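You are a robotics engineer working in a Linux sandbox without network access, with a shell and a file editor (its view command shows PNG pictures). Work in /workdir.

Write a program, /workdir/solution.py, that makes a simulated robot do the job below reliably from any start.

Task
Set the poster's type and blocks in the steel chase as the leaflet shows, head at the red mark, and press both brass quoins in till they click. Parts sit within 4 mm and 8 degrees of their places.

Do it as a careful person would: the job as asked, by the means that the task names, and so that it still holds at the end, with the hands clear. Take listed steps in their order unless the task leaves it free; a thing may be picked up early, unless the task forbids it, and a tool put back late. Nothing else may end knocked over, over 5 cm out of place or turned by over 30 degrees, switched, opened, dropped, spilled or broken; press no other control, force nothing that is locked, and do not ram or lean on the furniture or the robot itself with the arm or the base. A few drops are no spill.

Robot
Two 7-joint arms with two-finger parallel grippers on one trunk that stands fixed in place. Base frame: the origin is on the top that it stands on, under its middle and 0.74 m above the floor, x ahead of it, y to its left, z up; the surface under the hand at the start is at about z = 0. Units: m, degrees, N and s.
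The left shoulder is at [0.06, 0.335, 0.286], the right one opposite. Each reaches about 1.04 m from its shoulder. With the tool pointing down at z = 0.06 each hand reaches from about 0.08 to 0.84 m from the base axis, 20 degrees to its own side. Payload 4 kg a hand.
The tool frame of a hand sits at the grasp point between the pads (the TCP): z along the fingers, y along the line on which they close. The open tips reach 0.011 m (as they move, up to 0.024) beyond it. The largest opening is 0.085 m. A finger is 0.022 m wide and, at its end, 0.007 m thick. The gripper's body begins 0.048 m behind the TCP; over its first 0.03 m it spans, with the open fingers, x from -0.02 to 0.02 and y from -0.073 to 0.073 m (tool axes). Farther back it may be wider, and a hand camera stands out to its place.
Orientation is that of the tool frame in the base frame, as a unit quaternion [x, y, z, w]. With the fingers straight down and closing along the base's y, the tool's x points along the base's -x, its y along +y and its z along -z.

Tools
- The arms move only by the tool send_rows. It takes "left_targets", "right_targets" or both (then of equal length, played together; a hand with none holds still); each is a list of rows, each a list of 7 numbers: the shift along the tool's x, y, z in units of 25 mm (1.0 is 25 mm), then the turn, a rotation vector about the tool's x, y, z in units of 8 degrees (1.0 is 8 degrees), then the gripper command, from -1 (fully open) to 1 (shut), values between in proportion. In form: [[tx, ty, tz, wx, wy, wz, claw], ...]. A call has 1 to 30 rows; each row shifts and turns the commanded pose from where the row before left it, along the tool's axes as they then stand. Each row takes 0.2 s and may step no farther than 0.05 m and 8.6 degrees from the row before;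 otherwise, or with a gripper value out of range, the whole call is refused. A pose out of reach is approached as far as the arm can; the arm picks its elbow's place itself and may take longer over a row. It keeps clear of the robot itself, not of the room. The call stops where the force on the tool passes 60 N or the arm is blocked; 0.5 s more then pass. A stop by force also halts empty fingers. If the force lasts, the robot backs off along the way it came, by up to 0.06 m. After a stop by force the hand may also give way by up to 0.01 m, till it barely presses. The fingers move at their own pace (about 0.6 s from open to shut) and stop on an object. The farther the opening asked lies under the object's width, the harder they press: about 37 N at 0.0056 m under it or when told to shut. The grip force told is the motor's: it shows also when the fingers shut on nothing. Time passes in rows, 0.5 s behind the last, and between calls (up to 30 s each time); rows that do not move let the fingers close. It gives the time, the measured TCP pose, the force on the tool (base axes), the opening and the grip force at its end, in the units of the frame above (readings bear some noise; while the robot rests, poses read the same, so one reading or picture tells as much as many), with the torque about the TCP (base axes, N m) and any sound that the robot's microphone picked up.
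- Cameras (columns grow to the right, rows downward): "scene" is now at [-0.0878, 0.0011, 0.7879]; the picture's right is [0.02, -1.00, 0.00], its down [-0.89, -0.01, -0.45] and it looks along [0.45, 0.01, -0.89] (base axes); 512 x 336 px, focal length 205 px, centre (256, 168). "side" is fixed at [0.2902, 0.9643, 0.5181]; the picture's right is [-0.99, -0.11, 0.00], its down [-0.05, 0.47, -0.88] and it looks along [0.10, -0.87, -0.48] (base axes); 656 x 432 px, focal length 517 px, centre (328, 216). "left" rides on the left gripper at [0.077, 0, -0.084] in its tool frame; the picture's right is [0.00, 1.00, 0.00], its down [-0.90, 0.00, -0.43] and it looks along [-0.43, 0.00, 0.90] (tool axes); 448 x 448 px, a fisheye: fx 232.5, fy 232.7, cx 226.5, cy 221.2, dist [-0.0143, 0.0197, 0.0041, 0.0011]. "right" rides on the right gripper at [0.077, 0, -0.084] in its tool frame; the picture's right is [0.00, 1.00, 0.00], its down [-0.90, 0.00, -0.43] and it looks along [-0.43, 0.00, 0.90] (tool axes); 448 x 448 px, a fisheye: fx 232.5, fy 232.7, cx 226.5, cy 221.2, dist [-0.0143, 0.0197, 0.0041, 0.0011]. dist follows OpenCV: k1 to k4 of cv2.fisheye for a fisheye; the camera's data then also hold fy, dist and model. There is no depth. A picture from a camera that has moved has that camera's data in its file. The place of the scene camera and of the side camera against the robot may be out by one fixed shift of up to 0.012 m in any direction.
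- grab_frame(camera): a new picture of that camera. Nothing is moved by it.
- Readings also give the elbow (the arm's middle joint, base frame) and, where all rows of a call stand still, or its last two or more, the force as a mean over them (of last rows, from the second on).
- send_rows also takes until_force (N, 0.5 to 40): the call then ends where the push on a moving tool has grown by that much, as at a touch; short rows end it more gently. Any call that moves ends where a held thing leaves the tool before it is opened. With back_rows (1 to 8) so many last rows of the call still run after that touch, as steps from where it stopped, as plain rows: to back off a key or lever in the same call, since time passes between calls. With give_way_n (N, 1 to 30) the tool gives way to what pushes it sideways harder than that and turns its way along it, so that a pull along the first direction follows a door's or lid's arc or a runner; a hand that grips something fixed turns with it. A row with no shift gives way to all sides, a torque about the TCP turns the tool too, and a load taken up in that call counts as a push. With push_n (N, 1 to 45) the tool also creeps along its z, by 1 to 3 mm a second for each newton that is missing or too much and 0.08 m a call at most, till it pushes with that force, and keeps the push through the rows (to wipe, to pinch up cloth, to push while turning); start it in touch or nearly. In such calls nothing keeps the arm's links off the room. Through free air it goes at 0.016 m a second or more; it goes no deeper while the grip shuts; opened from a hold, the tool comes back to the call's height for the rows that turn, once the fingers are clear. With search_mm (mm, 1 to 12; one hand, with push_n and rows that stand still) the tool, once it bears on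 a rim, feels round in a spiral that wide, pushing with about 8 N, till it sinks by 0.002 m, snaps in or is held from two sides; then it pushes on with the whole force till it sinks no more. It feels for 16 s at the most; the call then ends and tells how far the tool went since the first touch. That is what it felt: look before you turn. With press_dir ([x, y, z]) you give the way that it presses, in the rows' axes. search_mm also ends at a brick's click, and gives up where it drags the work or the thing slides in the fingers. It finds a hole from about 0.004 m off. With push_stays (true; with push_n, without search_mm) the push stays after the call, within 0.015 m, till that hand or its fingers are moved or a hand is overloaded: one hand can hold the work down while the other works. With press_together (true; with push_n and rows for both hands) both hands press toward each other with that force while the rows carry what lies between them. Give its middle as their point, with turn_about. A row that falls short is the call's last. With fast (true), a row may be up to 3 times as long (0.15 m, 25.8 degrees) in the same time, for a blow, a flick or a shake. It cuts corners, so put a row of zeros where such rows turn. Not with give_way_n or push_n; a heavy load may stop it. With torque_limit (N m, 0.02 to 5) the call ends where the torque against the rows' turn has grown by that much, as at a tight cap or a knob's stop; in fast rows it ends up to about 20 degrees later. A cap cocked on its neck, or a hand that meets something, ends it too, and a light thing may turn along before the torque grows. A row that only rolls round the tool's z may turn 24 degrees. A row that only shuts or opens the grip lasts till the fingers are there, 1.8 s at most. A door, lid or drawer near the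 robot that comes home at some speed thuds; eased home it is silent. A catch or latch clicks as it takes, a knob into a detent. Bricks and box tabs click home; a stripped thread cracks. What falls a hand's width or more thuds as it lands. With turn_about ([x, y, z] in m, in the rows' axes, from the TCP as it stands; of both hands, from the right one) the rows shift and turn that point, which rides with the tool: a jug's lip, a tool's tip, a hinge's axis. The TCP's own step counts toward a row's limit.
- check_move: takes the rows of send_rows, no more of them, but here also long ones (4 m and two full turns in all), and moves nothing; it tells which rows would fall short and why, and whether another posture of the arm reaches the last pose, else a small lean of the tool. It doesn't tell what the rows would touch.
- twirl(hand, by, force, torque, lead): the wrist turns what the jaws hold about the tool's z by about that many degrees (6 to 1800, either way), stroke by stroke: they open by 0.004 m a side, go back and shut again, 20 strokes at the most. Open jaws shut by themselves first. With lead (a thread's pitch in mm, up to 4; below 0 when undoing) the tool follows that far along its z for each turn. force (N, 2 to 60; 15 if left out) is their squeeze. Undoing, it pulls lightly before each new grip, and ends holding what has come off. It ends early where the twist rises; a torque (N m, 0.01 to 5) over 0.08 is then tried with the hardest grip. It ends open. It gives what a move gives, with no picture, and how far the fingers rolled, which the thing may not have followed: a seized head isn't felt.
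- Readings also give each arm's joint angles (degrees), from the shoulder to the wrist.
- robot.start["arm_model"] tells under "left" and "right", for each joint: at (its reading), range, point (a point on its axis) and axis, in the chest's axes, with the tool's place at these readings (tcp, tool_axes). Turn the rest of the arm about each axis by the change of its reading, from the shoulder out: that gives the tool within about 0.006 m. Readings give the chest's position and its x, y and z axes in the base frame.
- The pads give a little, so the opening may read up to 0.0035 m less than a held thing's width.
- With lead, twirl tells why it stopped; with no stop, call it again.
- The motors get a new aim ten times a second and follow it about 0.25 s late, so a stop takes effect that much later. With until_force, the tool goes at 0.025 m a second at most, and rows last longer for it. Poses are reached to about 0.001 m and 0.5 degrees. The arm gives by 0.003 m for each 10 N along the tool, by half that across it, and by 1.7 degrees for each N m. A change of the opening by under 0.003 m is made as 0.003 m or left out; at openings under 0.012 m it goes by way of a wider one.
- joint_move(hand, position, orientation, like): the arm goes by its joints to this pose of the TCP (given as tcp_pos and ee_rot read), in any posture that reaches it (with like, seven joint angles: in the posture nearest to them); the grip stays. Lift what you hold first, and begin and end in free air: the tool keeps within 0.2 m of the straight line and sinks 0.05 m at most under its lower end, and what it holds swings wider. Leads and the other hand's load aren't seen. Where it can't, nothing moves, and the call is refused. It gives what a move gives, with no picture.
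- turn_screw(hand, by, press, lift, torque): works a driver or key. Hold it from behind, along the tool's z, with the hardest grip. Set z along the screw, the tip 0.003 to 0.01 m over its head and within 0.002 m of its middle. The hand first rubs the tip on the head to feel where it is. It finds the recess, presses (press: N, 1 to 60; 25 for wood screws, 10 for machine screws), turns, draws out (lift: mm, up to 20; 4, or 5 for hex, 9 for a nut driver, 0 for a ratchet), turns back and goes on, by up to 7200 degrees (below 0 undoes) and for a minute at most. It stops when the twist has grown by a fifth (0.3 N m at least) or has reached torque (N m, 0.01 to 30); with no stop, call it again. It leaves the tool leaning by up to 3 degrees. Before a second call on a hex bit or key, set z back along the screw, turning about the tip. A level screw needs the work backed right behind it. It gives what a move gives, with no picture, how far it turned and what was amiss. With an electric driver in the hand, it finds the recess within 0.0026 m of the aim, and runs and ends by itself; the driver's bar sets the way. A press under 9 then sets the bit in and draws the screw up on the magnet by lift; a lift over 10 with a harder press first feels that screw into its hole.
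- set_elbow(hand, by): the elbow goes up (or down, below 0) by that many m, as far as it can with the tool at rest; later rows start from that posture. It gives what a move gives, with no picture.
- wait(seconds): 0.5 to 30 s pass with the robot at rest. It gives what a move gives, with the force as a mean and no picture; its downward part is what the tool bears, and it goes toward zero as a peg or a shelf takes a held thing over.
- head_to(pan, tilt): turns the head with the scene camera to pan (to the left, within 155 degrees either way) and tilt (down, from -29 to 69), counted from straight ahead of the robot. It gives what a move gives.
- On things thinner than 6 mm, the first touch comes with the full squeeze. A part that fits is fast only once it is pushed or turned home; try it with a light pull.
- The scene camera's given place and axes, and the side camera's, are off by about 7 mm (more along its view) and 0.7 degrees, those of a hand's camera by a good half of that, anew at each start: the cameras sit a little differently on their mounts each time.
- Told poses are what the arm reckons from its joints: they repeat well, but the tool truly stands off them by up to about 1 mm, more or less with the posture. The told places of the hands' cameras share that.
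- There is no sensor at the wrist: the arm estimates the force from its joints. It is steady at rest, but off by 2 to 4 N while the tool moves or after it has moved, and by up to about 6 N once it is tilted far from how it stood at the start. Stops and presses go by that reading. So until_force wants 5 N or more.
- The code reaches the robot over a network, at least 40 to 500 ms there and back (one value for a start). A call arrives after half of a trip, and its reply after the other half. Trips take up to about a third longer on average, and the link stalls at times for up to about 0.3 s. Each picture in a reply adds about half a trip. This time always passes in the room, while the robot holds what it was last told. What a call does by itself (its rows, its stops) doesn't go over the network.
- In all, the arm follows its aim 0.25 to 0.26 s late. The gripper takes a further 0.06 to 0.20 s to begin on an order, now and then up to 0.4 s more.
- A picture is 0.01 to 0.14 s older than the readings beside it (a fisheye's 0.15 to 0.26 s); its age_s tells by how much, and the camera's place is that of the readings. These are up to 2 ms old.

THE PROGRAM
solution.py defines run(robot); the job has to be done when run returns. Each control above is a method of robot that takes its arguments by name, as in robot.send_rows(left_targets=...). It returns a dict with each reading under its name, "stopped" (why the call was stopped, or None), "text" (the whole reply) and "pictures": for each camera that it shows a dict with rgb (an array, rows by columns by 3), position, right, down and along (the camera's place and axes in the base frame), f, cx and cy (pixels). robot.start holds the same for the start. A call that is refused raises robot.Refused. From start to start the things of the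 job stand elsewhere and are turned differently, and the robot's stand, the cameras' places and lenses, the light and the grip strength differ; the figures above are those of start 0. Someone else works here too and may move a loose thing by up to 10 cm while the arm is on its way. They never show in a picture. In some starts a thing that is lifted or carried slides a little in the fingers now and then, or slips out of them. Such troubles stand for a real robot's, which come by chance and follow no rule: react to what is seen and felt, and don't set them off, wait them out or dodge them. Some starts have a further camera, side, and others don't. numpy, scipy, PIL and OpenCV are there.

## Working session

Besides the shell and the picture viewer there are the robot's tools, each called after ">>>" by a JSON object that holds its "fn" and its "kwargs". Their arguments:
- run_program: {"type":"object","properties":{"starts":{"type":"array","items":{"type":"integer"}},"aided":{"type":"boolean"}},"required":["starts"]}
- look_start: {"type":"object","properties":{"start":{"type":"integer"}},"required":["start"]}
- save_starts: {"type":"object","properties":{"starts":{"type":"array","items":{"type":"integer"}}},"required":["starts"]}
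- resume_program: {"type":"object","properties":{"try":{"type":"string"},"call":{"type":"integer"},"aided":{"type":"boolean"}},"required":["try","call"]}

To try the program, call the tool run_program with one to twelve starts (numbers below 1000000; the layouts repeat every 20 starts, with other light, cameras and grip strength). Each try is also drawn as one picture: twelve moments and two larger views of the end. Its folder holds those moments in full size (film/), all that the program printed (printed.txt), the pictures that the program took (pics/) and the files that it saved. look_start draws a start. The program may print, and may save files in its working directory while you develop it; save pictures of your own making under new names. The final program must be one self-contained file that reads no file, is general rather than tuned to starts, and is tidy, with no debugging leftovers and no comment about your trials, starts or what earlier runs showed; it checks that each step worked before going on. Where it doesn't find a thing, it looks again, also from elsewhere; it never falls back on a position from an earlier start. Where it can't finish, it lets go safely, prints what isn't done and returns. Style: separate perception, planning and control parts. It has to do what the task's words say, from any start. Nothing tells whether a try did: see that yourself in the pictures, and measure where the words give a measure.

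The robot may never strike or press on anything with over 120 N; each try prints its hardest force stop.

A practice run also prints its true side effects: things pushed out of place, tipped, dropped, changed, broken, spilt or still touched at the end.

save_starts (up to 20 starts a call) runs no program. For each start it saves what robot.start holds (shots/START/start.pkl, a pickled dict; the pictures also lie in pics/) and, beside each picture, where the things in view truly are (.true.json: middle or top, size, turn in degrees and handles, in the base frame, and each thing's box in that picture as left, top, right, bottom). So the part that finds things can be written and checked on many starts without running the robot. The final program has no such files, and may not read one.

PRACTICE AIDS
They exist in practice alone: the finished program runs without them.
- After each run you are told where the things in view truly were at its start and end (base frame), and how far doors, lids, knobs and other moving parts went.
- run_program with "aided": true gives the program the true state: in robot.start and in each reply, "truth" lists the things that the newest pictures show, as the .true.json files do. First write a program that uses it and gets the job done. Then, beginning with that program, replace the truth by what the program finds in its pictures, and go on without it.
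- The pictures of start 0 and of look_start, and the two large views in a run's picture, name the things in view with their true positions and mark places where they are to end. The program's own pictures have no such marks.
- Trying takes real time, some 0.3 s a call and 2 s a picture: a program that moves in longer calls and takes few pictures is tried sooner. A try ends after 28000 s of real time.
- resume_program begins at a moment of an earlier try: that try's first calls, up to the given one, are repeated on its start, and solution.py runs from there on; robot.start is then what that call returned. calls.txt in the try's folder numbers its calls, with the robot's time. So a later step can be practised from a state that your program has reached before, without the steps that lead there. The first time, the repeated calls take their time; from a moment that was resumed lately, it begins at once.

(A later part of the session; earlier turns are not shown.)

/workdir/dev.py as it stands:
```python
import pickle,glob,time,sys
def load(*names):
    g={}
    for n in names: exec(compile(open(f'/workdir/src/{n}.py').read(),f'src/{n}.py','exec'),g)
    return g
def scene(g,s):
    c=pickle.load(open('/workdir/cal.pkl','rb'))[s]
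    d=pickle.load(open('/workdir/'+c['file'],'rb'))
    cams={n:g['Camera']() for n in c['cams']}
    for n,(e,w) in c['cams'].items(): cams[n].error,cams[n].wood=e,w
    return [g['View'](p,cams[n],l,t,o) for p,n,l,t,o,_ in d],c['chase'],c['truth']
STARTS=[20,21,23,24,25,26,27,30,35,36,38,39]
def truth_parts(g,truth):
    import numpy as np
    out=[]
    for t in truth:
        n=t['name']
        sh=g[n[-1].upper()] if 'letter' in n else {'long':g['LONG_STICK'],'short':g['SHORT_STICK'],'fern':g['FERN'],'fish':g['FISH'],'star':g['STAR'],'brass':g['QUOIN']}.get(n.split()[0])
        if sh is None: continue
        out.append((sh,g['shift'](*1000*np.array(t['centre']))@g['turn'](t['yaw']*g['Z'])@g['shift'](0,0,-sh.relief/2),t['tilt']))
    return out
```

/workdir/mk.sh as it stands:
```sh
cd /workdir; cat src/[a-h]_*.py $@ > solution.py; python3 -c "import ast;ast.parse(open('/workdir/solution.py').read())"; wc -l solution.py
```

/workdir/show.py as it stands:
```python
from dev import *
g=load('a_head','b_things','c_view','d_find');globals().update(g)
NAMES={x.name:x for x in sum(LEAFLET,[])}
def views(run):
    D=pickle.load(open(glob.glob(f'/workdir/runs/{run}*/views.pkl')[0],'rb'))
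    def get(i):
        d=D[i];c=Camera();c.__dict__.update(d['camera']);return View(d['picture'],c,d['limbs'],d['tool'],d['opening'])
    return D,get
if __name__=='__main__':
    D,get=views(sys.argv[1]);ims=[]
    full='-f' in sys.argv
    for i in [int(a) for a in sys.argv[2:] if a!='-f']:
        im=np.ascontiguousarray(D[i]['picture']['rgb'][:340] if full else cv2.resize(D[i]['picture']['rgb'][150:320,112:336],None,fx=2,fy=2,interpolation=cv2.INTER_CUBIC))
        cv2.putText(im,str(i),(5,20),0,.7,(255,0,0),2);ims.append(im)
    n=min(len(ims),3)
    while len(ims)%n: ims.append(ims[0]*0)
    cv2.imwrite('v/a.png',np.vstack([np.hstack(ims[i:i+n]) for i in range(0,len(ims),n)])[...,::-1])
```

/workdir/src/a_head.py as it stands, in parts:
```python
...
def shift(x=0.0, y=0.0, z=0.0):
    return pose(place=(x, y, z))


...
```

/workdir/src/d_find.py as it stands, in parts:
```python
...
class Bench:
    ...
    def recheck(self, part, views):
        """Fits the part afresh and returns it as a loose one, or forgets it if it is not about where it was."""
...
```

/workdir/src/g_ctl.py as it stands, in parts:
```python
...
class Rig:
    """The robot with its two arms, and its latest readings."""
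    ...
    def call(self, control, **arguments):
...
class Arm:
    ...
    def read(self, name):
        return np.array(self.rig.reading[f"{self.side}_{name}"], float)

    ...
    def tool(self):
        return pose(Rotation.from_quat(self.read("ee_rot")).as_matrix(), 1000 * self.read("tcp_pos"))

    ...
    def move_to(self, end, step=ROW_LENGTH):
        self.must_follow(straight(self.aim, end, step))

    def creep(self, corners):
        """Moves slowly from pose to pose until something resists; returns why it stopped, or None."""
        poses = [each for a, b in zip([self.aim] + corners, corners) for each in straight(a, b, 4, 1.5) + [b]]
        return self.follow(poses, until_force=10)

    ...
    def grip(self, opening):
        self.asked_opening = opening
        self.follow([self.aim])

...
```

>>> {"fn": "run_program", "kwargs": {"starts": [41,42,48], "aided": true}}

```text
start 41: the program ran to its end; ended at 901 s after 609 calls; force stops 0; side effects: none; picture: runs/013_start41/film.png
truly, at the start (base frame, m): steel chase middle [0.371, 0.028, 0.014], turned -90.0 degrees; wood letter p middle [0.371, 0.253, 0.018], turned -84.0 degrees; wood letter r middle [0.316, 0.232, 0.018], turned 10.0 degrees; wood letter i middle [0.216, 0.351, 0.017], turned -77.0 degrees; wood letter n middle [0.505, 0.242, 0.018], turned -19.0 degrees; wood letter t middle [0.496, 0.464, 0.018], turned 101.0 degrees; long spacing stick middle [0.481, -0.182, 0.013], turned -89.0 degrees; fern picture block middle [0.281, -0.142, 0.018], turned -87.0 degrees; short spacing stick middle [0.263, -0.376, 0.013], turned -168.0 degrees; fish picture block middle [0.294, -0.279, 0.018], turned -112.0 degrees; long spacing stick middle [0.423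, -0.182, 0.013], turned -92.0 degrees; star ornament middle [0.382, 0.339, 0.018], turned -142.0 degrees; wood letter s middle [0.286, 0.16, 0.018], turned -69.0 degrees; wood letter a middle [0.505, 0.172, 0.018], turned -22.0 degrees; wood letter l middle [0.424, 0.185, 0.018], turned -101.0 degrees; wood letter e middle [0.411, 0.422, 0.018], turned 27.0 degrees
truly, at the end (base frame, m): steel chase middle [0.372, 0.029, 0.014], turned -90.0 degrees; wood letter p middle [0.45, -0.034, 0.022], turned -90.0 degrees; wood letter r middle [0.45, 0.0, 0.022], turned -90.0 degrees; wood letter i middle [0.45, 0.027, 0.022], turned -90.0 degrees; wood letter n middle [0.45, 0.056, 0.022], turned -90.0 degrees; wood letter t middle [0.451, 0.093, 0.022], turned -90.0 degrees; long spacing stick middle [0.301, 0.03, 0.017], turned -90.0 degrees; fern picture block middle [0.389, -0.014, 0.022], turned -90.0 degrees; short spacing stick middle [0.389, 0.03, 0.017], turned -90.0 degrees; fish picture block middle [0.389, 0.073, 0.022], turned -90.0 degrees; long spacing stick middle [0.355, 0.03, 0.017], turned -90.0 degrees; star ornament middle [0.328, 0.099, 0.022], turned 90.0 degrees; wood letter s middle [0.328, -0.013, 0.022], turned -90.0 degrees; wood letter a middle [0.328, 0.019, 0.022], turned -90.0 degrees; wood letter l middle [0.328, 0.05, 0.022], turned -90.0 degrees; wood letter e middle [0.328, 0.075, 0.022], turned -90.0 degrees
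The forme is set and both quoins have clicked.

start 42: the program ran to its end; ended at 1309 s after 911 calls; force stops 0; side effects: none; picture: runs/013_start42/film.png
truly, at the start (base frame, m): steel chase middle [0.37, -0.02, 0.014], turned -90.0 degrees; wood letter p middle [0.37, 0.205, 0.018], turned -84.0 degrees; wood letter r middle [0.312, 0.222, 0.018], turned -94.0 degrees; wood letter i middle [0.12, 0.118, 0.012], turned 55.0 degrees; wood letter n middle [0.496, 0.197, 0.018], turned -45.0 degrees; wood letter t middle [0.508, 0.324, 0.018], turned -96.0 degrees; long spacing stick middle [0.48, -0.23, 0.013], turned -89.0 degrees; fern picture block middle [0.28, -0.19, 0.018], turned -87.0 degrees; short spacing stick middle [0.25, -0.423, 0.013], turned -131.0 degrees; fish picture block middle [0.229, -0.325, 0.018], turned 135.0 degrees; long spacing stick middle [0.422, -0.23, 0.013], turned -92.0 degrees; star ornament middle [0.568, 0.373, 0.012], turned 168.0 degrees; wood letter s middle [0.257, 0.165, 0.018], turned -129.0 degrees; wood letter a middle [0.424, 0.114, 0.018], turned 89.0 degrees; wood letter l middle [0.37, 0.13, 0.018], turned -93.0 degrees; wood letter e middle [0.39, 0.296, 0.018], turned -59.0 degrees
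truly, at the end (base frame, m): steel chase middle [0.371, -0.019, 0.014], turned -90.0 degrees; wood letter p middle [0.449, -0.082, 0.022], turned -90.0 degrees; wood letter r middle [0.449, -0.048, 0.022], turned -90.0 degrees; wood letter i middle [0.449, -0.021, 0.022], turned 90.0 degrees; wood letter n middle [0.45, 0.008, 0.022], turned -90.0 degrees; wood letter t middle [0.45, 0.044, 0.022], turned -90.0 degrees; long spacing stick middle [0.3, -0.018, 0.017], turned -90.0 degrees; fern picture block middle [0.388, -0.062, 0.022], turned -90.0 degrees; short spacing stick middle [0.388, -0.018, 0.017], turned -90.0 degrees; fish picture block middle [0.389, 0.025, 0.022], turned -90.0 degrees; long spacing stick middle [0.422, -0.019, 0.017], turned -90.0 degrees; star ornament middle [0.327, -0.087, 0.022], turned 90.0 degrees; wood letter s middle [0.327, -0.062, 0.022], turned -90.0 degrees; wood letter a middle [0.327, -0.029, 0.022], turned -90.0 degrees; wood letter l middle [0.327, 0.001, 0.022], turned -90.0 degrees; wood letter e middle [0.328, 0.027, 0.022], turned -90.0 degrees
The forme is set and both quoins have clicked.

start 48: the program ran to its end; ended at 1073 s after 749 calls; force stops 0; side effects: none; picture: runs/013_start48/film.png
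truly, at the start (base frame, m): steel chase middle [0.37, 0.08, 0.014], turned -90.0 degrees; wood letter p middle [0.37, 0.305, 0.018], turned -84.0 degrees; wood letter r middle [0.204, 0.376, 0.015], turned 25.0 degrees; wood letter i middle [0.275, 0.418, 0.018], turned -23.0 degrees; wood letter n middle [0.465, 0.305, 0.018], turned -97.0 degrees; wood letter t middle [0.564, 0.477, 0.012], turned 20.0 degrees; long spacing stick middle [0.501, -0.104, 0.013], turned 86.0 degrees; fern picture block middle [0.272, -0.074, 0.018], turned 33.0 degrees; short spacing stick middle [0.389, -0.349, 0.013], turned 30.0 degrees; fish picture block middle [0.256, -0.196, 0.018], turned -177.0 degrees; long spacing stick middle [0.422, -0.13, 0.013], turned -92.0 degrees; star ornament middle [0.411, 0.517, 0.018], turned -18.0 degrees; wood letter s middle [0.23, 0.24, 0.018], turned -78.0 degrees; wood letter a middle [0.465, 0.23, 0.018], turned -86.0 degrees; wood letter l middle [0.37, 0.23, 0.018], turned -93.0 degrees; wood letter e middle [0.422, 0.396, 0.018], turned -103.0 degrees
truly, at the end (base frame, m): steel chase middle [0.37, 0.081, 0.014], turned -90.0 degrees; wood letter p middle [0.449, 0.018, 0.022], turned -90.0 degrees; wood letter r middle [0.449, 0.052, 0.022], turned -90.0 degrees; wood letter i middle [0.449, 0.079, 0.022], turned -90.0 degrees; wood letter n middle [0.449, 0.108, 0.022], turned -90.0 degrees; wood letter t middle [0.449, 0.144, 0.022], turned -90.0 degrees; long spacing stick middle [0.3, 0.081, 0.017], turned 90.0 degrees; fern picture block middle [0.388, 0.037, 0.022], turned -90.0 degrees; short spacing stick middle [0.388, 0.081, 0.017], turned 90.0 degrees; fish picture block middle [0.388, 0.125, 0.022], turned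 -90.0 degrees; long spacing stick middle [0.354, 0.08, 0.017], turned -90.0 degrees; star ornament middle [0.327, 0.15, 0.022], turned -90.0 degrees; wood letter s middle [0.327, 0.038, 0.022], turned -90.0 degrees; wood letter a middle [0.327, 0.07, 0.022], turned -90.0 degrees; wood letter l middle [0.327, 0.101, 0.022], turned -90.0 degrees; wood letter e middle [0.327, 0.127, 0.022], turned -90.0 degrees
The forme is set and both quoins have clicked.
```

```bash
cd /workdir; cat > lg.sh <<'E'
for d in /workdir/runs/$1*; do echo "== $(basename $d) $(grep -c SEATED $d/log.txt) seated, $(grep -c PICK $d/log.txt) picks: $(tail -2 $d/printed.txt | tr '\n' ' ' | cut -c1-150)"; grep -E "SETBACK|LOST|CAUGHT|NOROOM|NOPUSH|DRAG|EVERYWHERE|Error|check |push [1-9]|thud" $d/log.txt | grep -v "recheck.*(0\|recheck.*(1" | cut -c1-${3:-110} | head -${2:-12}; done
E
sh lg.sh 013
```

```text
== 013_start41 19 seated, 24 picks: The forme is set and both quoins have clicked. 
435   inspect v 54 short stick ('LOST', [0.59, 0.58])
== 013_start42 19 seated, 33 picks: The forme is set and both quoins have clicked. 
177 SETBACK # 114 there is no clear way
187 SETBACK # 125 there is no clear way
311   push 1 from [-0.2, -1.3, -0.2, -0.0, 0.3, -0.4]
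362 SETBACK # 255 the grip is not as wide as the part
521   inspect v 68 short stick ('LOST', [0.58, 0.54])
544 SETBACK # 377 stopped in row 5 (right hand): the held thing left the tool; the commanded pose is now the
591   push 1 from [3.7, -0.3, -0.3, 0.0, -1.1, 0.2]
753   inspect v 99 letter L ('LOST', [0.34, 0.37])
770   recheck v 103 letter L ('LOST', [0.54, 0.54])
791 SETBACK # 562 the grip is not as wide as the part
812   recheck v 111 letter L ('LOST', [0.4, 0.4])
851   recheck v 117 letter L ('LOST', [0.53, 0.46])
== 013_start48 19 seated, 30 picks: The forme is set and both quoins have clicked. 
412   inspect v 54 short stick ('LOST', [0.59, 0.59])
420   push 1 from [0.2, -1.2, 0.0, 0.0, 0.1, 0.2]
434   inspect v 59 short stick ('LOST', [0.59, 0.58])
464 SETBACK # 322 stopped in row 4 (left hand): the held thing left the tool; the commanded pose is now the 
760   push 1 from [1.6, -1.4, -0.1, -0.0, 0.0, -1.4]
837 SETBACK # 590 stopped in row 4 (left hand): the held thing left the tool; the commanded pose is now the 
859 SETBACK # 607 there is no clear way
896 SETBACK # 632 there is no clear way
1010 NOROOM quoin
1029 SETBACK # 717 stopped in row 8 (right hand): the held thing left the tool; the commanded pose is now the
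```

```bash
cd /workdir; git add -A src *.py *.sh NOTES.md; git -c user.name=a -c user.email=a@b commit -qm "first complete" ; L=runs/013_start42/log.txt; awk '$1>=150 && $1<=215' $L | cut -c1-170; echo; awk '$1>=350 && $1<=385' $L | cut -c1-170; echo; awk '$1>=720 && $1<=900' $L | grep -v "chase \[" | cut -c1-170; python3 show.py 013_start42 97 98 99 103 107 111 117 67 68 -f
```

```text
151   inhand v 24 (0.82, [0.3, -0.5, 0.2, 0.1, 1.1, 0.1])
151   chase [368.8, -20.1, 10.6] -89.9 0.98 
156   creep [0.2, 0.2, -0.4] F [-1.0, -2.0, 1.0]
158   push 0 from [-0.1, -12.3, -0.0, 0.0, -0.0, 0.1]
164   creep [0.2, 3.2, -0.1] F [-7.0, -1.0, 2.0]
169   chase [369.0, -19.9, 10.6] -89.91 0.99 
169   inspect v 26 letter N (0.91, [-0.1, 0.6, -0.1, -0.0, 0.3, -0.0])
169 SEATED # 111 letter N [0.1, 0.4, -0.2, -0.0, 0.3, -0.0] steps 3 cpu 25
177 SETBACK # 114 there is no clear way
187 SETBACK # 125 there is no clear way
197 find v 32 1 of 1 [('short stick', 0.95, [250.0, -423.0, 12.0], 1.0)]
206   recheck v 33 letter I (0.83, [-0.2, 0.8, -0.2, -0.2, -0.1, -0.1])
206 PICK # 139 letter I right cost 23.1 at [120.0, 118.0, 10.0] lean 15.0 roll 55.0 goal [490.0, -371.0, 17.0]
209   creep [-0.9, -0.4, -0.0] F [1.0, 1.0, 1.0]
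211   width 0.0 err [-0.7, -0.6, -0.4, -0.1, 0.0, 0.1]

354   chase [369.1, -19.9, 10.6] -90.0 0.96 
354   inspect v 50 letter P (0.82, [0.9, 0.8, -0.0, 0.0, -0.2, 0.2])
354 SEATED # 249 letter P [0.8, 0.4, -0.1, 0.0, -0.2, 0.2] steps 3 cpu 32
357   recheck v 51 long stick (0.96, [0.3, 1.1, -0.1, 0.0, 0.0, -0.1])
357 PICK # 252 long stick left cost 7.4 at [363.0, -230.0, 13.0] lean 0.0 roll 17.0 goal False
360   creep [0.3, -1.6, -3.7] F [-1.0, -0.0, 6.0]
362 SETBACK # 255 the grip is not as wide as the part
372 find v 54 4 of 5 [('long stick', 0.84, [480.0, -229.0, 11.0], 1.0), ('fern block', 0.92, [279.0, -190.0, 17.0], 1.0), ('long stick', 0.93, [421.0, -229.0, 12.0], 1.0)
372 find v 54 0 of 1 []
372 find v 54 0 of 1 []

721   creep [0.3, 0.2, 0.1] F [-1.0, -1.0, -0.0]
727   recheck v 96 letter L (0.91, [-0.8, 0.2, -0.1, 0.0, 0.1, -0.2])
727 PICK # 514 letter L left cost 4.4 at [400.0, 214.0, 16.0] lean 0.0 roll 81.0 goal False
730   creep [0.0, -0.1, 0.4] F [-1.0, -0.0, 2.0]
732   width 0.0 err [0.3, -0.5, -0.1, -0.0, 0.0, 0.1]
735   inhand v 97 (0.91, [-0.5, -0.3, -0.7, 0.1, -1.0, 0.1])
740   creep [0.4, -0.4, 0.1] F [-2.0, -3.0, 0.0]
742   push 0 from [0.1, -11.5, -0.0, 0.0, -0.0, -0.2]
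748   creep [-0.2, 0.2, 0.4] F [-2.0, -2.0, 0.0]
753   inspect v 99 letter L ('LOST', [0.34, 0.37])
761 find v 102 1 of 2 [('letter L', 0.77, [324.0, -4.0, 30.0], -0.1)]
761 find v 102 0 of 1 []
761 find v 102 0 of 1 []
770   recheck v 103 letter L ('LOST', [0.54, 0.54])
778 find v 106 1 of 2 [('letter L', 0.77, [325.0, -4.0, 30.0], 0.0)]
778 find v 106 0 of 1 []
778 find v 106 0 of 1 []
787   recheck v 107 letter L (0.83, [-0.6, -0.1, -0.4, 0.2, -0.3, -0.0])
787 PICK # 559 letter L left cost 55.6 at [325.0, -5.0, 30.0] lean 0.0 roll 37.0 goal [339.0, 126.0, 27.0]
790   creep [-0.5, 0.4, -0.0] F [0.0, 1.0, -0.0]
791 SETBACK # 562 the grip is not as wide as the part
792   # 563 send_rows stopped in row 3 (left hand): the force on the tool changed by as much as w 
792   creep [0.2, -0.1, -32.1] F [0.0, 0.0, 0.0]
802 find v 110 1 of 2 [('letter L', 0.72, [326.0, -4.0, 30.0], -0.0)]
802 find v 110 0 of 1 []
802 find v 110 0 of 1 []
812   recheck v 111 letter L ('LOST', [0.4, 0.4])
821 find v 114 1 of 2 [('letter L', 0.81, [326.0, -4.0, 30.0], 0.0)]
821 find v 114 0 of 1 []
821 find v 114 0 of 1 []
830   recheck v 115 letter L (0.8, [0.2, 0.0, -0.1, 0.0, -0.4, -0.1])
830 PICK # 589 letter L left cost 56.2 at [326.0, -5.0, 30.0] lean 0.0 roll -38.0 goal [399.0, 213.0, 27.0]
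833   creep [0.2, -0.7, 0.8] F [-2.0, 0.0, 1.0]
834   width 0.2 err [0.3, -0.7, 0.6, 0.1, -0.1, -0.0]
837   inhand v 116 (0.94, [0.1, -0.8, 0.8, 0.1, -0.0, 0.0])
841   creep [-0.8, -0.4, 0.3] F [-1.0, -1.0, 2.0]
851   recheck v 117 letter L ('LOST', [0.53, 0.46])
853   elbow 0.047
862 find v 120 2 of 3 [('letter L', 0.77, [397.0, 213.0, 26.0], -0.1), ('letter A', 0.88, [423.0, 113.0, 16.0], 1.0)]
862 find v 120 0 of 1 []
862 find v 120 0 of 1 []
872   recheck v 121 letter L ('LOST', [0.34, 0.34])
880 find v 124 2 of 3 [('letter L', 0.8, [398.0, 214.0, 26.0], 0.0), ('letter A', 0.89, [423.0, 114.0, 16.0], 1.0)]
880 find v 124 0 of 1 []
880 find v 124 0 of 1 []
891   recheck v 125 letter L ('LOST', [0.62, 0.62])bash: git: command not found
bash: git: command not found
```

View /workdir/v/a.png

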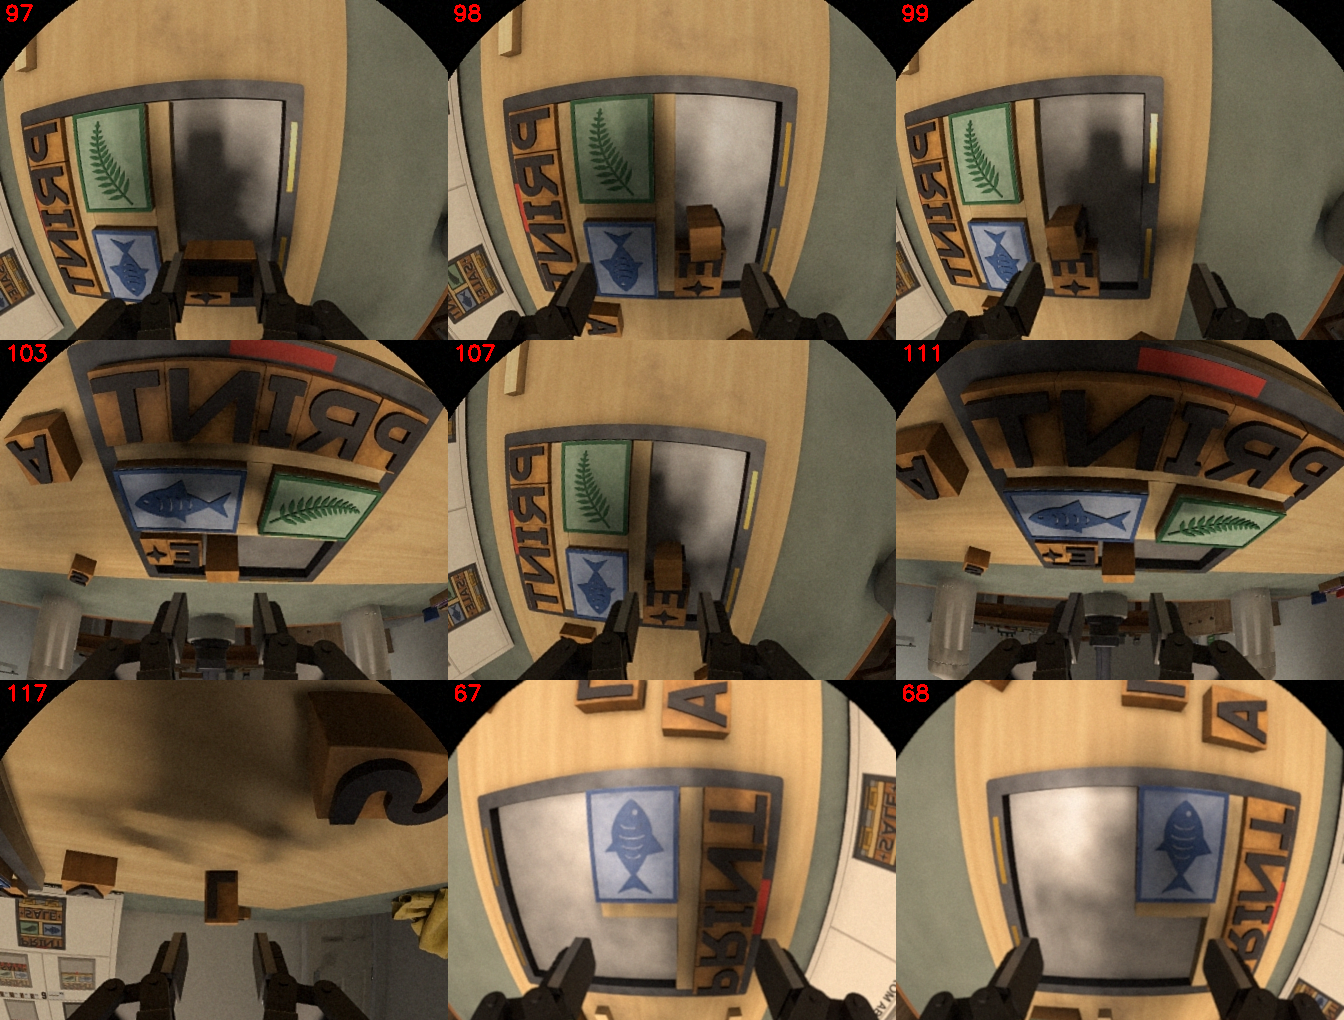

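```bash
cd /workdir; mkdir -p bak; cp -r src bak/src_013; sed -n 517,530p runs/013_start42/calls.txt; awk '$1>=700 && $1<=728' runs/013_start42/log.txt | cut -c1-150; awk '$1>=372 && $1<=390' runs/013_start42/log.txt | cut -c1-250; cat > src/t_press.py <<'E'


def run(robot):
    import pickle
    rig = Rig(robot); arm = rig.arms[0]; arm.asked_opening=0
    out=[]
    def note(tag):
        r=rig.call('grab_frame',camera='left')
        out.append(dict(picture=dict(r['pictures']['left'])))
        print(tag, np.round(arm.tool[:3,3],1), round(arm.opening,1), np.round(arm.read('force'),1), [(t['centre'],t['tilt']) for t in r['truth'] if t['name'].endswith('letter l')])
    note('start')
    arm.grip(45); note('open')
    arm.move_to(arm.aim @ shift(z=-25), 13); note('up')
    arm.grip(0); note('shut')
    pickle.dump(out,open('views.pkl','wb'))
E
sh mk.sh src/t_press.py
```

```text
517 732.3 s send_rows
518 732.5 s check_move
519 735.3 s send_rows
520 735.5 s grab_frame
521 736.6 s send_rows
522 739.9 s send_rows
523 740.9 s send_rows
524 742.0 s send_rows
525 743.3 s send_rows
526 743.4 s check_move
527 744.9 s send_rows
528 747.5 s send_rows
529 748.6 s send_rows
530 748.8 s check_move
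700   creep [0.1, 3.4, -0.7] F [-7.0, -1.0, 1.0]
706   chase [369.2, -19.8, 10.4] -89.96 0.97 
706   inspect v 93 letter E (0.88, [0.0, 0.3, -0.3, -0.1, 0.0, -0.1])
706 SEATED # 498 letter E [0.2, 0.2, -0.3, -0.1, 0.0, -0.1] steps 3 cpu 59
711   recheck v 94 letter L (0.81, [0.7, -0.4, 0.0, -0.3, -0.0, 0.2])
711 PICK # 501 letter L left cost 11.9 at [369.0, 129.0, 16.0] lean 0.0 roll -6.0 goal [399.0, 213.0, 17.0]
714   creep [-0.2, -0.3, 0.3] F [-3.0, -0.0, 1.0]
716   width -0.1 err [-0.1, -0.3, 0.3, 0.1, 0.1, 0.2]
718   inhand v 95 (0.99, [0.4, -0.3, -0.1, -0.3, 0.0, 0.0])
721   creep [0.3, 0.2, 0.1] F [-1.0, -1.0, -0.0]
727   recheck v 96 letter L (0.91, [-0.8, 0.2, -0.1, 0.0, 0.1, -0.2])
727 PICK # 514 letter L left cost 4.4 at [400.0, 214.0, 16.0] lean 0.0 roll 81.0 goal False
372 find v 54 4 of 5 [('long stick', 0.84, [480.0, -229.0, 11.0], 1.0), ('fern block', 0.92, [279.0, -190.0, 17.0], 1.0), ('long stick', 0.93, [421.0, -229.0, 12.0], 1.0)]
372 find v 54 0 of 1 []
372 find v 54 0 of 1 []
1919 solution.py
```

>>> {"fn": "resume_program", "kwargs": {"try": "013_start42", "call": 522, "aided": true}}

```text
start 42: the program ran to its end; ended at 744 s after 7 calls; force stops 0; side effects: none; picture: runs/014_start42/film.png
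truly, at the start (base frame, m): steel chase middle [0.37, -0.02, 0.014], turned -90.0 degrees; wood letter p middle [0.37, 0.205, 0.018], turned -84.0 degrees; wood letter r middle [0.312, 0.222, 0.018], turned -94.0 degrees; wood letter i middle [0.12, 0.118, 0.012], turned 55.0 degrees; wood letter n middle [0.496, 0.197, 0.018], turned -45.0 degrees; wood letter t middle [0.508, 0.324, 0.018], turned -96.0 degrees; long spacing stick middle [0.48, -0.23, 0.013], turned -89.0 degrees; fern picture block middle [0.28, -0.19, 0.018], turned -87.0 degrees; short spacing stick middle [0.25, -0.423, 0.013], turned -131.0 degrees; fish picture block middle [0.229, -0.325, 0.018], turned 135.0 degrees; long spacing stick middle [0.422, -0.23, 0.013], turned -92.0 degrees; star ornament middle [0.568, 0.373, 0.012], turned 168.0 degrees; wood letter s middle [0.257, 0.165, 0.018], turned -129.0 degrees; wood letter a middle [0.424, 0.114, 0.018], turned 89.0 degrees; wood letter l middle [0.37, 0.13, 0.018], turned -93.0 degrees; wood letter e middle [0.39, 0.296, 0.018], turned -59.0 degrees
truly, at the end (base frame, m): steel chase middle [0.37, -0.02, 0.014], turned -90.0 degrees; wood letter p middle [0.449, -0.083, 0.022], turned -90.0 degrees; wood letter r middle [0.449, -0.048, 0.022], turned -90.0 degrees; wood letter i middle [0.449, -0.021, 0.022], turned 90.0 degrees; wood letter n middle [0.449, 0.008, 0.022], turned -90.0 degrees; wood letter t middle [0.449, 0.044, 0.022], turned -90.0 degrees; long spacing stick middle [0.48, -0.23, 0.013], turned -89.0 degrees; fern picture block middle [0.388, -0.062, 0.022], turned -90.0 degrees; short spacing stick middle [0.388, -0.019, 0.017], turned -90.0 degrees; fish picture block middle [0.388, 0.024, 0.022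], turned -90.0 degrees; long spacing stick middle [0.422, -0.019, 0.017], turned -90.0 degrees; star ornament middle [0.568, 0.373, 0.012], turned 168.0 degrees; wood letter s middle [0.257, 0.165, 0.018], turned -129.0 degrees; wood letter a middle [0.424, 0.114, 0.018], turned 89.0 degrees; wood letter l middle [0.314, 0.0, 0.022], turned -90.0 degrees; wood letter e middle [0.326, 0.026, 0.022], turned -90.0 degrees
start [314.1  -1.2  44.3] 40.0 [-1.5 -3.2  0.2] [([0.315, 0.0, 0.023], 1)]
open [314.   -1.1  44.1] 45.0 [-1.8 -2.1  0.8] [([0.314, 0.0, 0.022], 0)]
up [313.7  -1.5  69.3] 45.0 [-3.  -2.   0.1] [([0.314, 0.0, 0.022], 0)]
shut [314.   -1.3  68.9] 0.0 [-3.  -1.9  0.1] [([0.314, 0.0, 0.022], 0)]
```

```bash
cd /workdir; python3 show.py 014 0 1 2 3; cp v/a.png v/b.png; python3 show.py 013_start42 51 52 54 -f; python3 -c "
import cv2,numpy as np
cv2.imwrite('v/a.png',np.vstack([cv2.imread('v/b.png')[:340],cv2.imread('v/a.png')]))"
```

```text
(no output)
```

View /workdir/v/a.png

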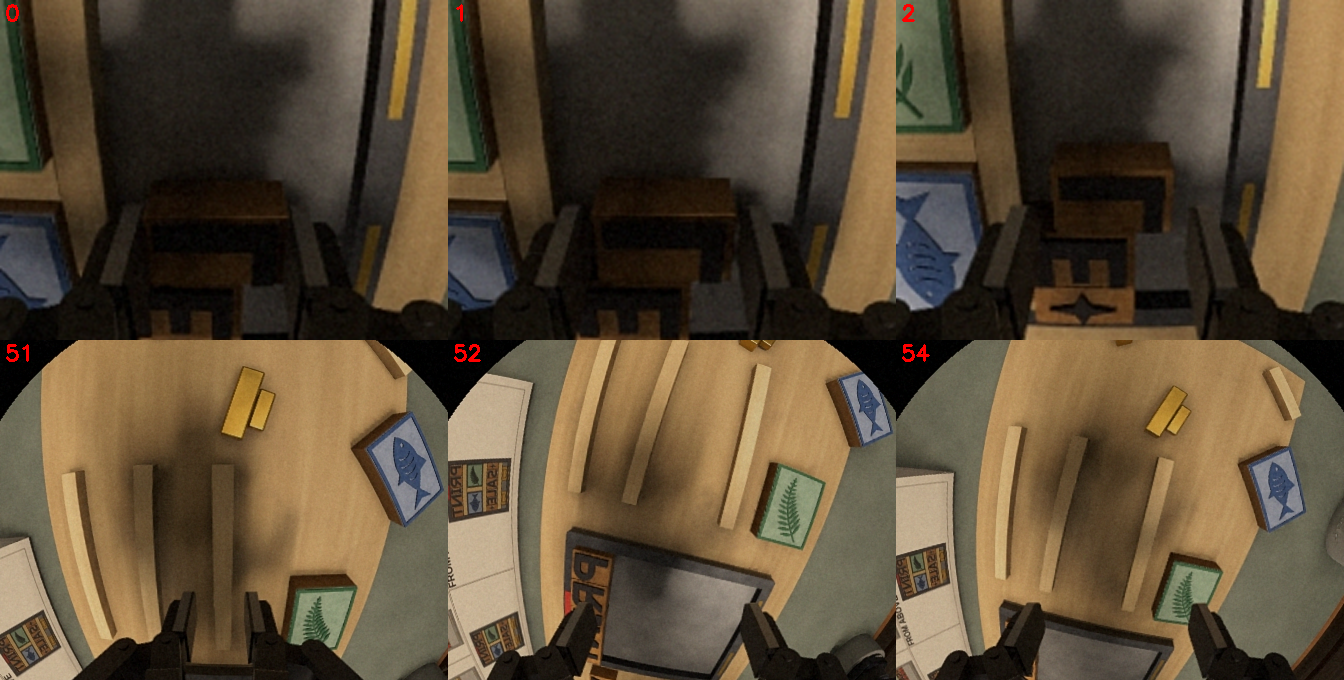

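```bash
cd /workdir; cat > src/t_press.py <<'E'


def run(robot):
    import pickle
    rig = Rig(robot); arm = rig.arms[0]; arm.asked_opening=0
    out=[]
    def note(tag):
        r=rig.call('grab_frame',camera='left')
        out.append(dict(picture=dict(r['pictures']['left'])))
        print(tag, np.round(arm.tool[:3,3],1), round(arm.opening,1), np.round(arm.read('force'),1), [(t['centre'],t['tilt']) for t in r['truth'] if t['name'].endswith('letter l')])
    note('start')
    a=arm.aim
    for z in (0,4,8,12,25):
        arm.move_to(shift(-3,0,z)@a); note(f'up {z}')
    pickle.dump(out,open('views.pkl','wb'))
E
sh mk.sh src/t_press.py
```

```text
1919 solution.py
```

>>> {"fn": "resume_program", "kwargs": {"try": "013_start42", "call": 528, "aided": true}}

```text
start 42: the program ran to its end; ended at 753 s after 11 calls; force stops 0; side effects: none; picture: runs/015_start42/film.png
truly, at the start (base frame, m): steel chase middle [0.37, -0.02, 0.014], turned -90.0 degrees; wood letter p middle [0.37, 0.205, 0.018], turned -84.0 degrees; wood letter r middle [0.312, 0.222, 0.018], turned -94.0 degrees; wood letter i middle [0.12, 0.118, 0.012], turned 55.0 degrees; wood letter n middle [0.496, 0.197, 0.018], turned -45.0 degrees; wood letter t middle [0.508, 0.324, 0.018], turned -96.0 degrees; long spacing stick middle [0.48, -0.23, 0.013], turned -89.0 degrees; fern picture block middle [0.28, -0.19, 0.018], turned -87.0 degrees; short spacing stick middle [0.25, -0.423, 0.013], turned -131.0 degrees; fish picture block middle [0.229, -0.325, 0.018], turned 135.0 degrees; long spacing stick middle [0.422, -0.23, 0.013], turned -92.0 degrees; star ornament middle [0.568, 0.373, 0.012], turned 168.0 degrees; wood letter s middle [0.257,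 0.165, 0.018], turned -129.0 degrees; wood letter a middle [0.424, 0.114, 0.018], turned 89.0 degrees; wood letter l middle [0.37, 0.13, 0.018], turned -93.0 degrees; wood letter e middle [0.39, 0.296, 0.018], turned -59.0 degrees
truly, at the end (base frame, m): steel chase middle [0.37, -0.02, 0.014], turned -90.0 degrees; wood letter p middle [0.449, -0.083, 0.022], turned -90.0 degrees; wood letter r middle [0.449, -0.048, 0.022], turned -90.0 degrees; wood letter i middle [0.449, -0.021, 0.022], turned 90.0 degrees; wood letter n middle [0.449, 0.008, 0.022], turned -90.0 degrees; wood letter t middle [0.449, 0.044, 0.022], turned -90.0 degrees; long spacing stick middle [0.48, -0.23, 0.013], turned -89.0 degrees; fern picture block middle [0.388, -0.062, 0.022], turned -90.0 degrees; short spacing stick middle [0.388, -0.019, 0.017], turned -90.0 degrees; fish picture block middle [0.388, 0.024, 0.022], turned -90.0 degrees; long spacing stick middle [0.422, -0.019, 0.017], turned -90.0 degrees; star ornament middle [0.568, 0.373, 0.012], turned 168.0 degrees; wood letter s middle [0.257, 0.165, 0.018], turned -129.0 degrees; wood letter a middle [0.424, 0.114, 0.018], turned 89.0 degrees; wood letter l middle [0.325, -0.004, 0.03], turned -85.0 degrees; wood letter e middle [0.326, 0.026, 0.022], turned -90.0 degrees
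start [ 2.986e+02 -1.000e-01  5.030e+01] 0.0 [-2.2 -2.5  0.5] [([0.325, -0.004, 0.03], 90)]
up 0 [296.   -0.8  50.5] 0.0 [-1.3 -1.3  0.3] [([0.325, -0.004, 0.03], 90)]
up 4 [2.958e+02 2.000e-01 5.420e+01] 0.0 [-1.2 -1.7  0.8] [([0.325, -0.004, 0.03], 90)]
up 8 [295.7   0.   58.3] 0.0 [-0.8 -0.7  0. ] [([0.325, -0.004, 0.03], 90)]
up 12 [2.953e+02 2.000e-01 6.280e+01] 0.0 [-0.8 -1.2  0.2] [([0.325, -0.004, 0.03], 90)]
up 25 [295.7  -0.   75.2] 0.0 [-2.5 -1.  -0.4] [([0.325, -0.004, 0.03], 90)]
```

```bash
cd /workdir; cat > src/t_press.py <<'E'


def run(robot):
    import pickle
    np.set_printoptions(suppress=True)
    rig = Rig(robot); arm = rig.arms[0]; arm.asked_opening=0
    out=[]
    def note(tag):
        r=rig.call('grab_frame',camera='left')
        out.append(dict(picture=dict(r['pictures']['left'])))
        print(tag, np.round(arm.tool[:3,3],1), np.round(arm.read('force'),1), [(t['centre'],t['tilt']) for t in r['truth'] if t['name'].endswith('letter l')])
    note('start')
    a=arm.aim
    for x,z in ((0,-8),(0,-11),(0,-14),(4,-14),(8,-14),(12,-14),(14,-14),(15.6,-14),(17,-14),(18,-14)):
        arm.creep([shift(x,0,z)@a]); note(f'{x} {z}')
    pickle.dump(out,open('views.pkl','wb'))
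E
sh mk.sh src/t_press.py
```

```text
1920 solution.py
```

>>> {"fn": "resume_program", "kwargs": {"try": "013_start42", "call": 527, "aided": true}}

```text
start 42: the program ran to its end; ended at 759 s after 21 calls; force stops 0; side effects: forme l is still touched; picture: runs/016_start42/film.png
truly, at the start (base frame, m): steel chase middle [0.37, -0.02, 0.014], turned -90.0 degrees; wood letter p middle [0.37, 0.205, 0.018], turned -84.0 degrees; wood letter r middle [0.312, 0.222, 0.018], turned -94.0 degrees; wood letter i middle [0.12, 0.118, 0.012], turned 55.0 degrees; wood letter n middle [0.496, 0.197, 0.018], turned -45.0 degrees; wood letter t middle [0.508, 0.324, 0.018], turned -96.0 degrees; long spacing stick middle [0.48, -0.23, 0.013], turned -89.0 degrees; fern picture block middle [0.28, -0.19, 0.018], turned -87.0 degrees; short spacing stick middle [0.25, -0.423, 0.013], turned -131.0 degrees; fish picture block middle [0.229, -0.325, 0.018], turned 135.0 degrees; long spacing stick middle [0.422, -0.23, 0.013], turned -92.0 degrees; star ornament middle [0.568, 0.373, 0.012], turned 168.0 degrees; wood letter s middle [0.257, 0.165, 0.018], turned -129.0 degrees; wood letter a middle [0.424, 0.114, 0.018], turned 89.0 degrees; wood letter l middle [0.37, 0.13, 0.018], turned -93.0 degrees; wood letter e middle [0.39, 0.296, 0.018], turned -59.0 degrees
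truly, at the end (base frame, m): steel chase middle [0.371, -0.02, 0.014], turned -90.0 degrees; wood letter p middle [0.449, -0.083, 0.022], turned -90.0 degrees; wood letter r middle [0.449, -0.048, 0.022], turned -90.0 degrees; wood letter i middle [0.449, -0.021, 0.022], turned 90.0 degrees; wood letter n middle [0.449, 0.008, 0.022], turned -90.0 degrees; wood letter t middle [0.449, 0.044, 0.022], turned -90.0 degrees; long spacing stick middle [0.48, -0.23, 0.013], turned -89.0 degrees; fern picture block middle [0.388, -0.062, 0.022], turned -90.0 degrees; short spacing stick middle [0.388, -0.019, 0.017], turned -90.0 degrees; fish picture block middle [0.388, 0.024, 0.022], turned -90.0 degrees; long spacing stick middle [0.422, -0.019, 0.017], turned -90.0 degrees; star ornament middle [0.568, 0.373, 0.012], turned 168.0 degrees; wood letter s middle [0.257, 0.165, 0.018], turned -129.0 degrees; wood letter a middle [0.424, 0.114, 0.018], turned 89.0 degrees; wood letter l middle [0.328, 0.001, 0.022], turned -90.0 degrees; wood letter e middle [0.327, 0.026, 0.022], turned -90.0 degrees
start [282.9   0.2  64.9] [-1.8 -1.6  1.2] [([0.314, 0.0, 0.022], 0)]
0 -8 [283.1   0.   56.3] [-1.5 -0.8  1.6] [([0.314, 0.0, 0.022], 0)]
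0 -11 [283.3  -0.1  53.5] [-1.3 -0.6  1. ] [([0.314, 0.0, 0.022], 0)]
0 -14 [282.3  -0.2  50.9] [-1.4 -0.4  0.9] [([0.314, 0.0, 0.022], 0)]
4 -14 [287.1  -0.2  51.1] [-2.4 -1.5 -0.6] [([0.318, 0.0, 0.022], 0)]
8 -14 [291.1  -0.1  50.5] [-2.6 -1.9 -0.3] [([0.323, 0.0, 0.022], 0)]
12 -14 [295.1   0.2  50.7] [-3.8 -1.5 -0.3] [([0.327, 0.0, 0.022], 0)]
14 -14 [295.3   0.3  50.7] [-7.  -1.5  0.6] [([0.327, 0.0, 0.022], 0)]
15.6 -14 [295.5   0.3  50.9] [-10.   -1.    1.2] [([0.327, 0.0, 0.022], 0)]
17 -14 [295.7   0.4  51.1] [-13.   -2.3   1.9] [([0.327, 0.0, 0.022], 0)]
18 -14 [296.2   0.4  51.2] [-14.9  -2.4   2.4] [([0.328, 0.001, 0.022], 1)]
```

```bash
cd /workdir; python3 show.py 016 0 3 4 6 8 10
```

```text
(no output)
```

View /workdir/v/a.png

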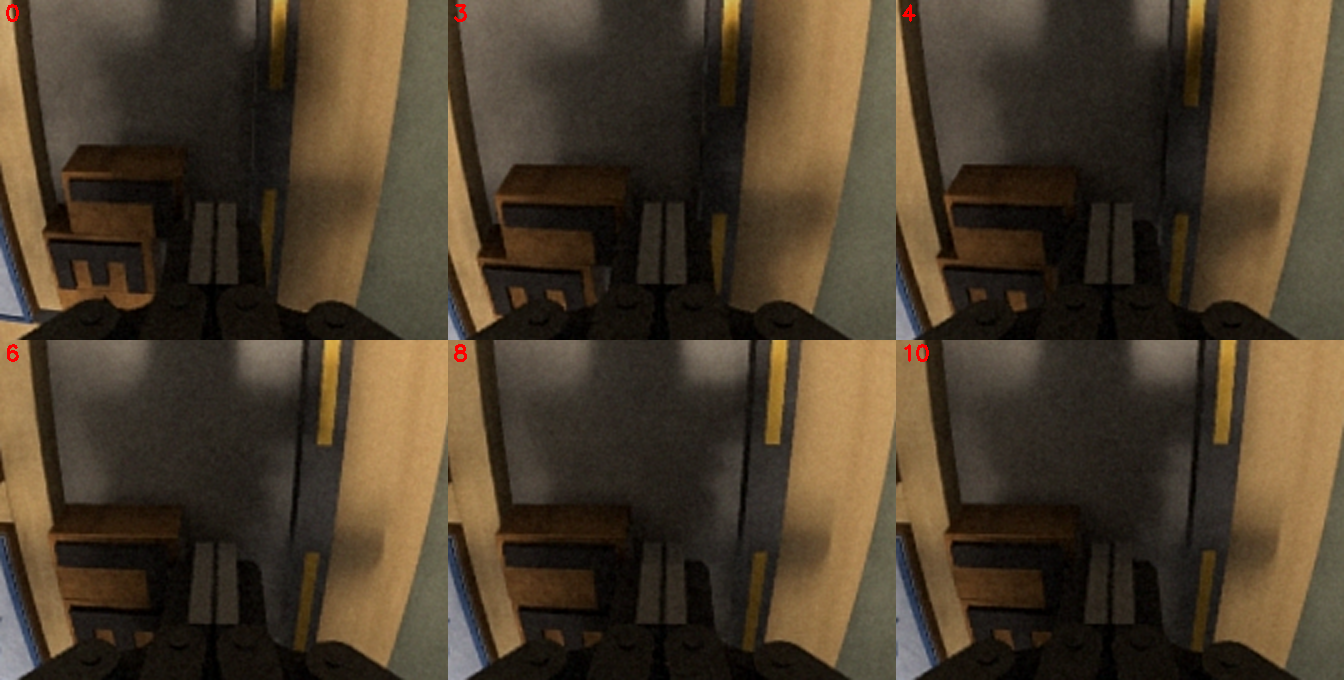

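```bash
cd /workdir && ls && wc -l src/*.py
```

```text
bak
base.py
cal.pkl
col.pkl
col.py
col2.py
dev.py
dump_truth.py
ed.py
lg.sh
m1.py
m2.py
m3.py
m4.pkl
m4.py
m5.py
m6.py
m7.py
met.py
mk.sh
o1.txt
o2.txt
pics
prep.py
quoins.pkl
runs
shots
show.py
solution.py
src
start0
t1.py
t2.py
t3.py
t4.py
t5.py
t6.py
t7.py
t8.py
v
   129 src/a_head.py
   209 src/b_things.py
   276 src/c_view.py
   407 src/d_find.py
    89 src/e_arm.py
   320 src/f_plan.py
   127 src/g_ctl.py
   347 src/h_job.py
    16 src/t_press.py
    32 src/t_survey.py
    61 src/z_dev.py
  2013 total
```

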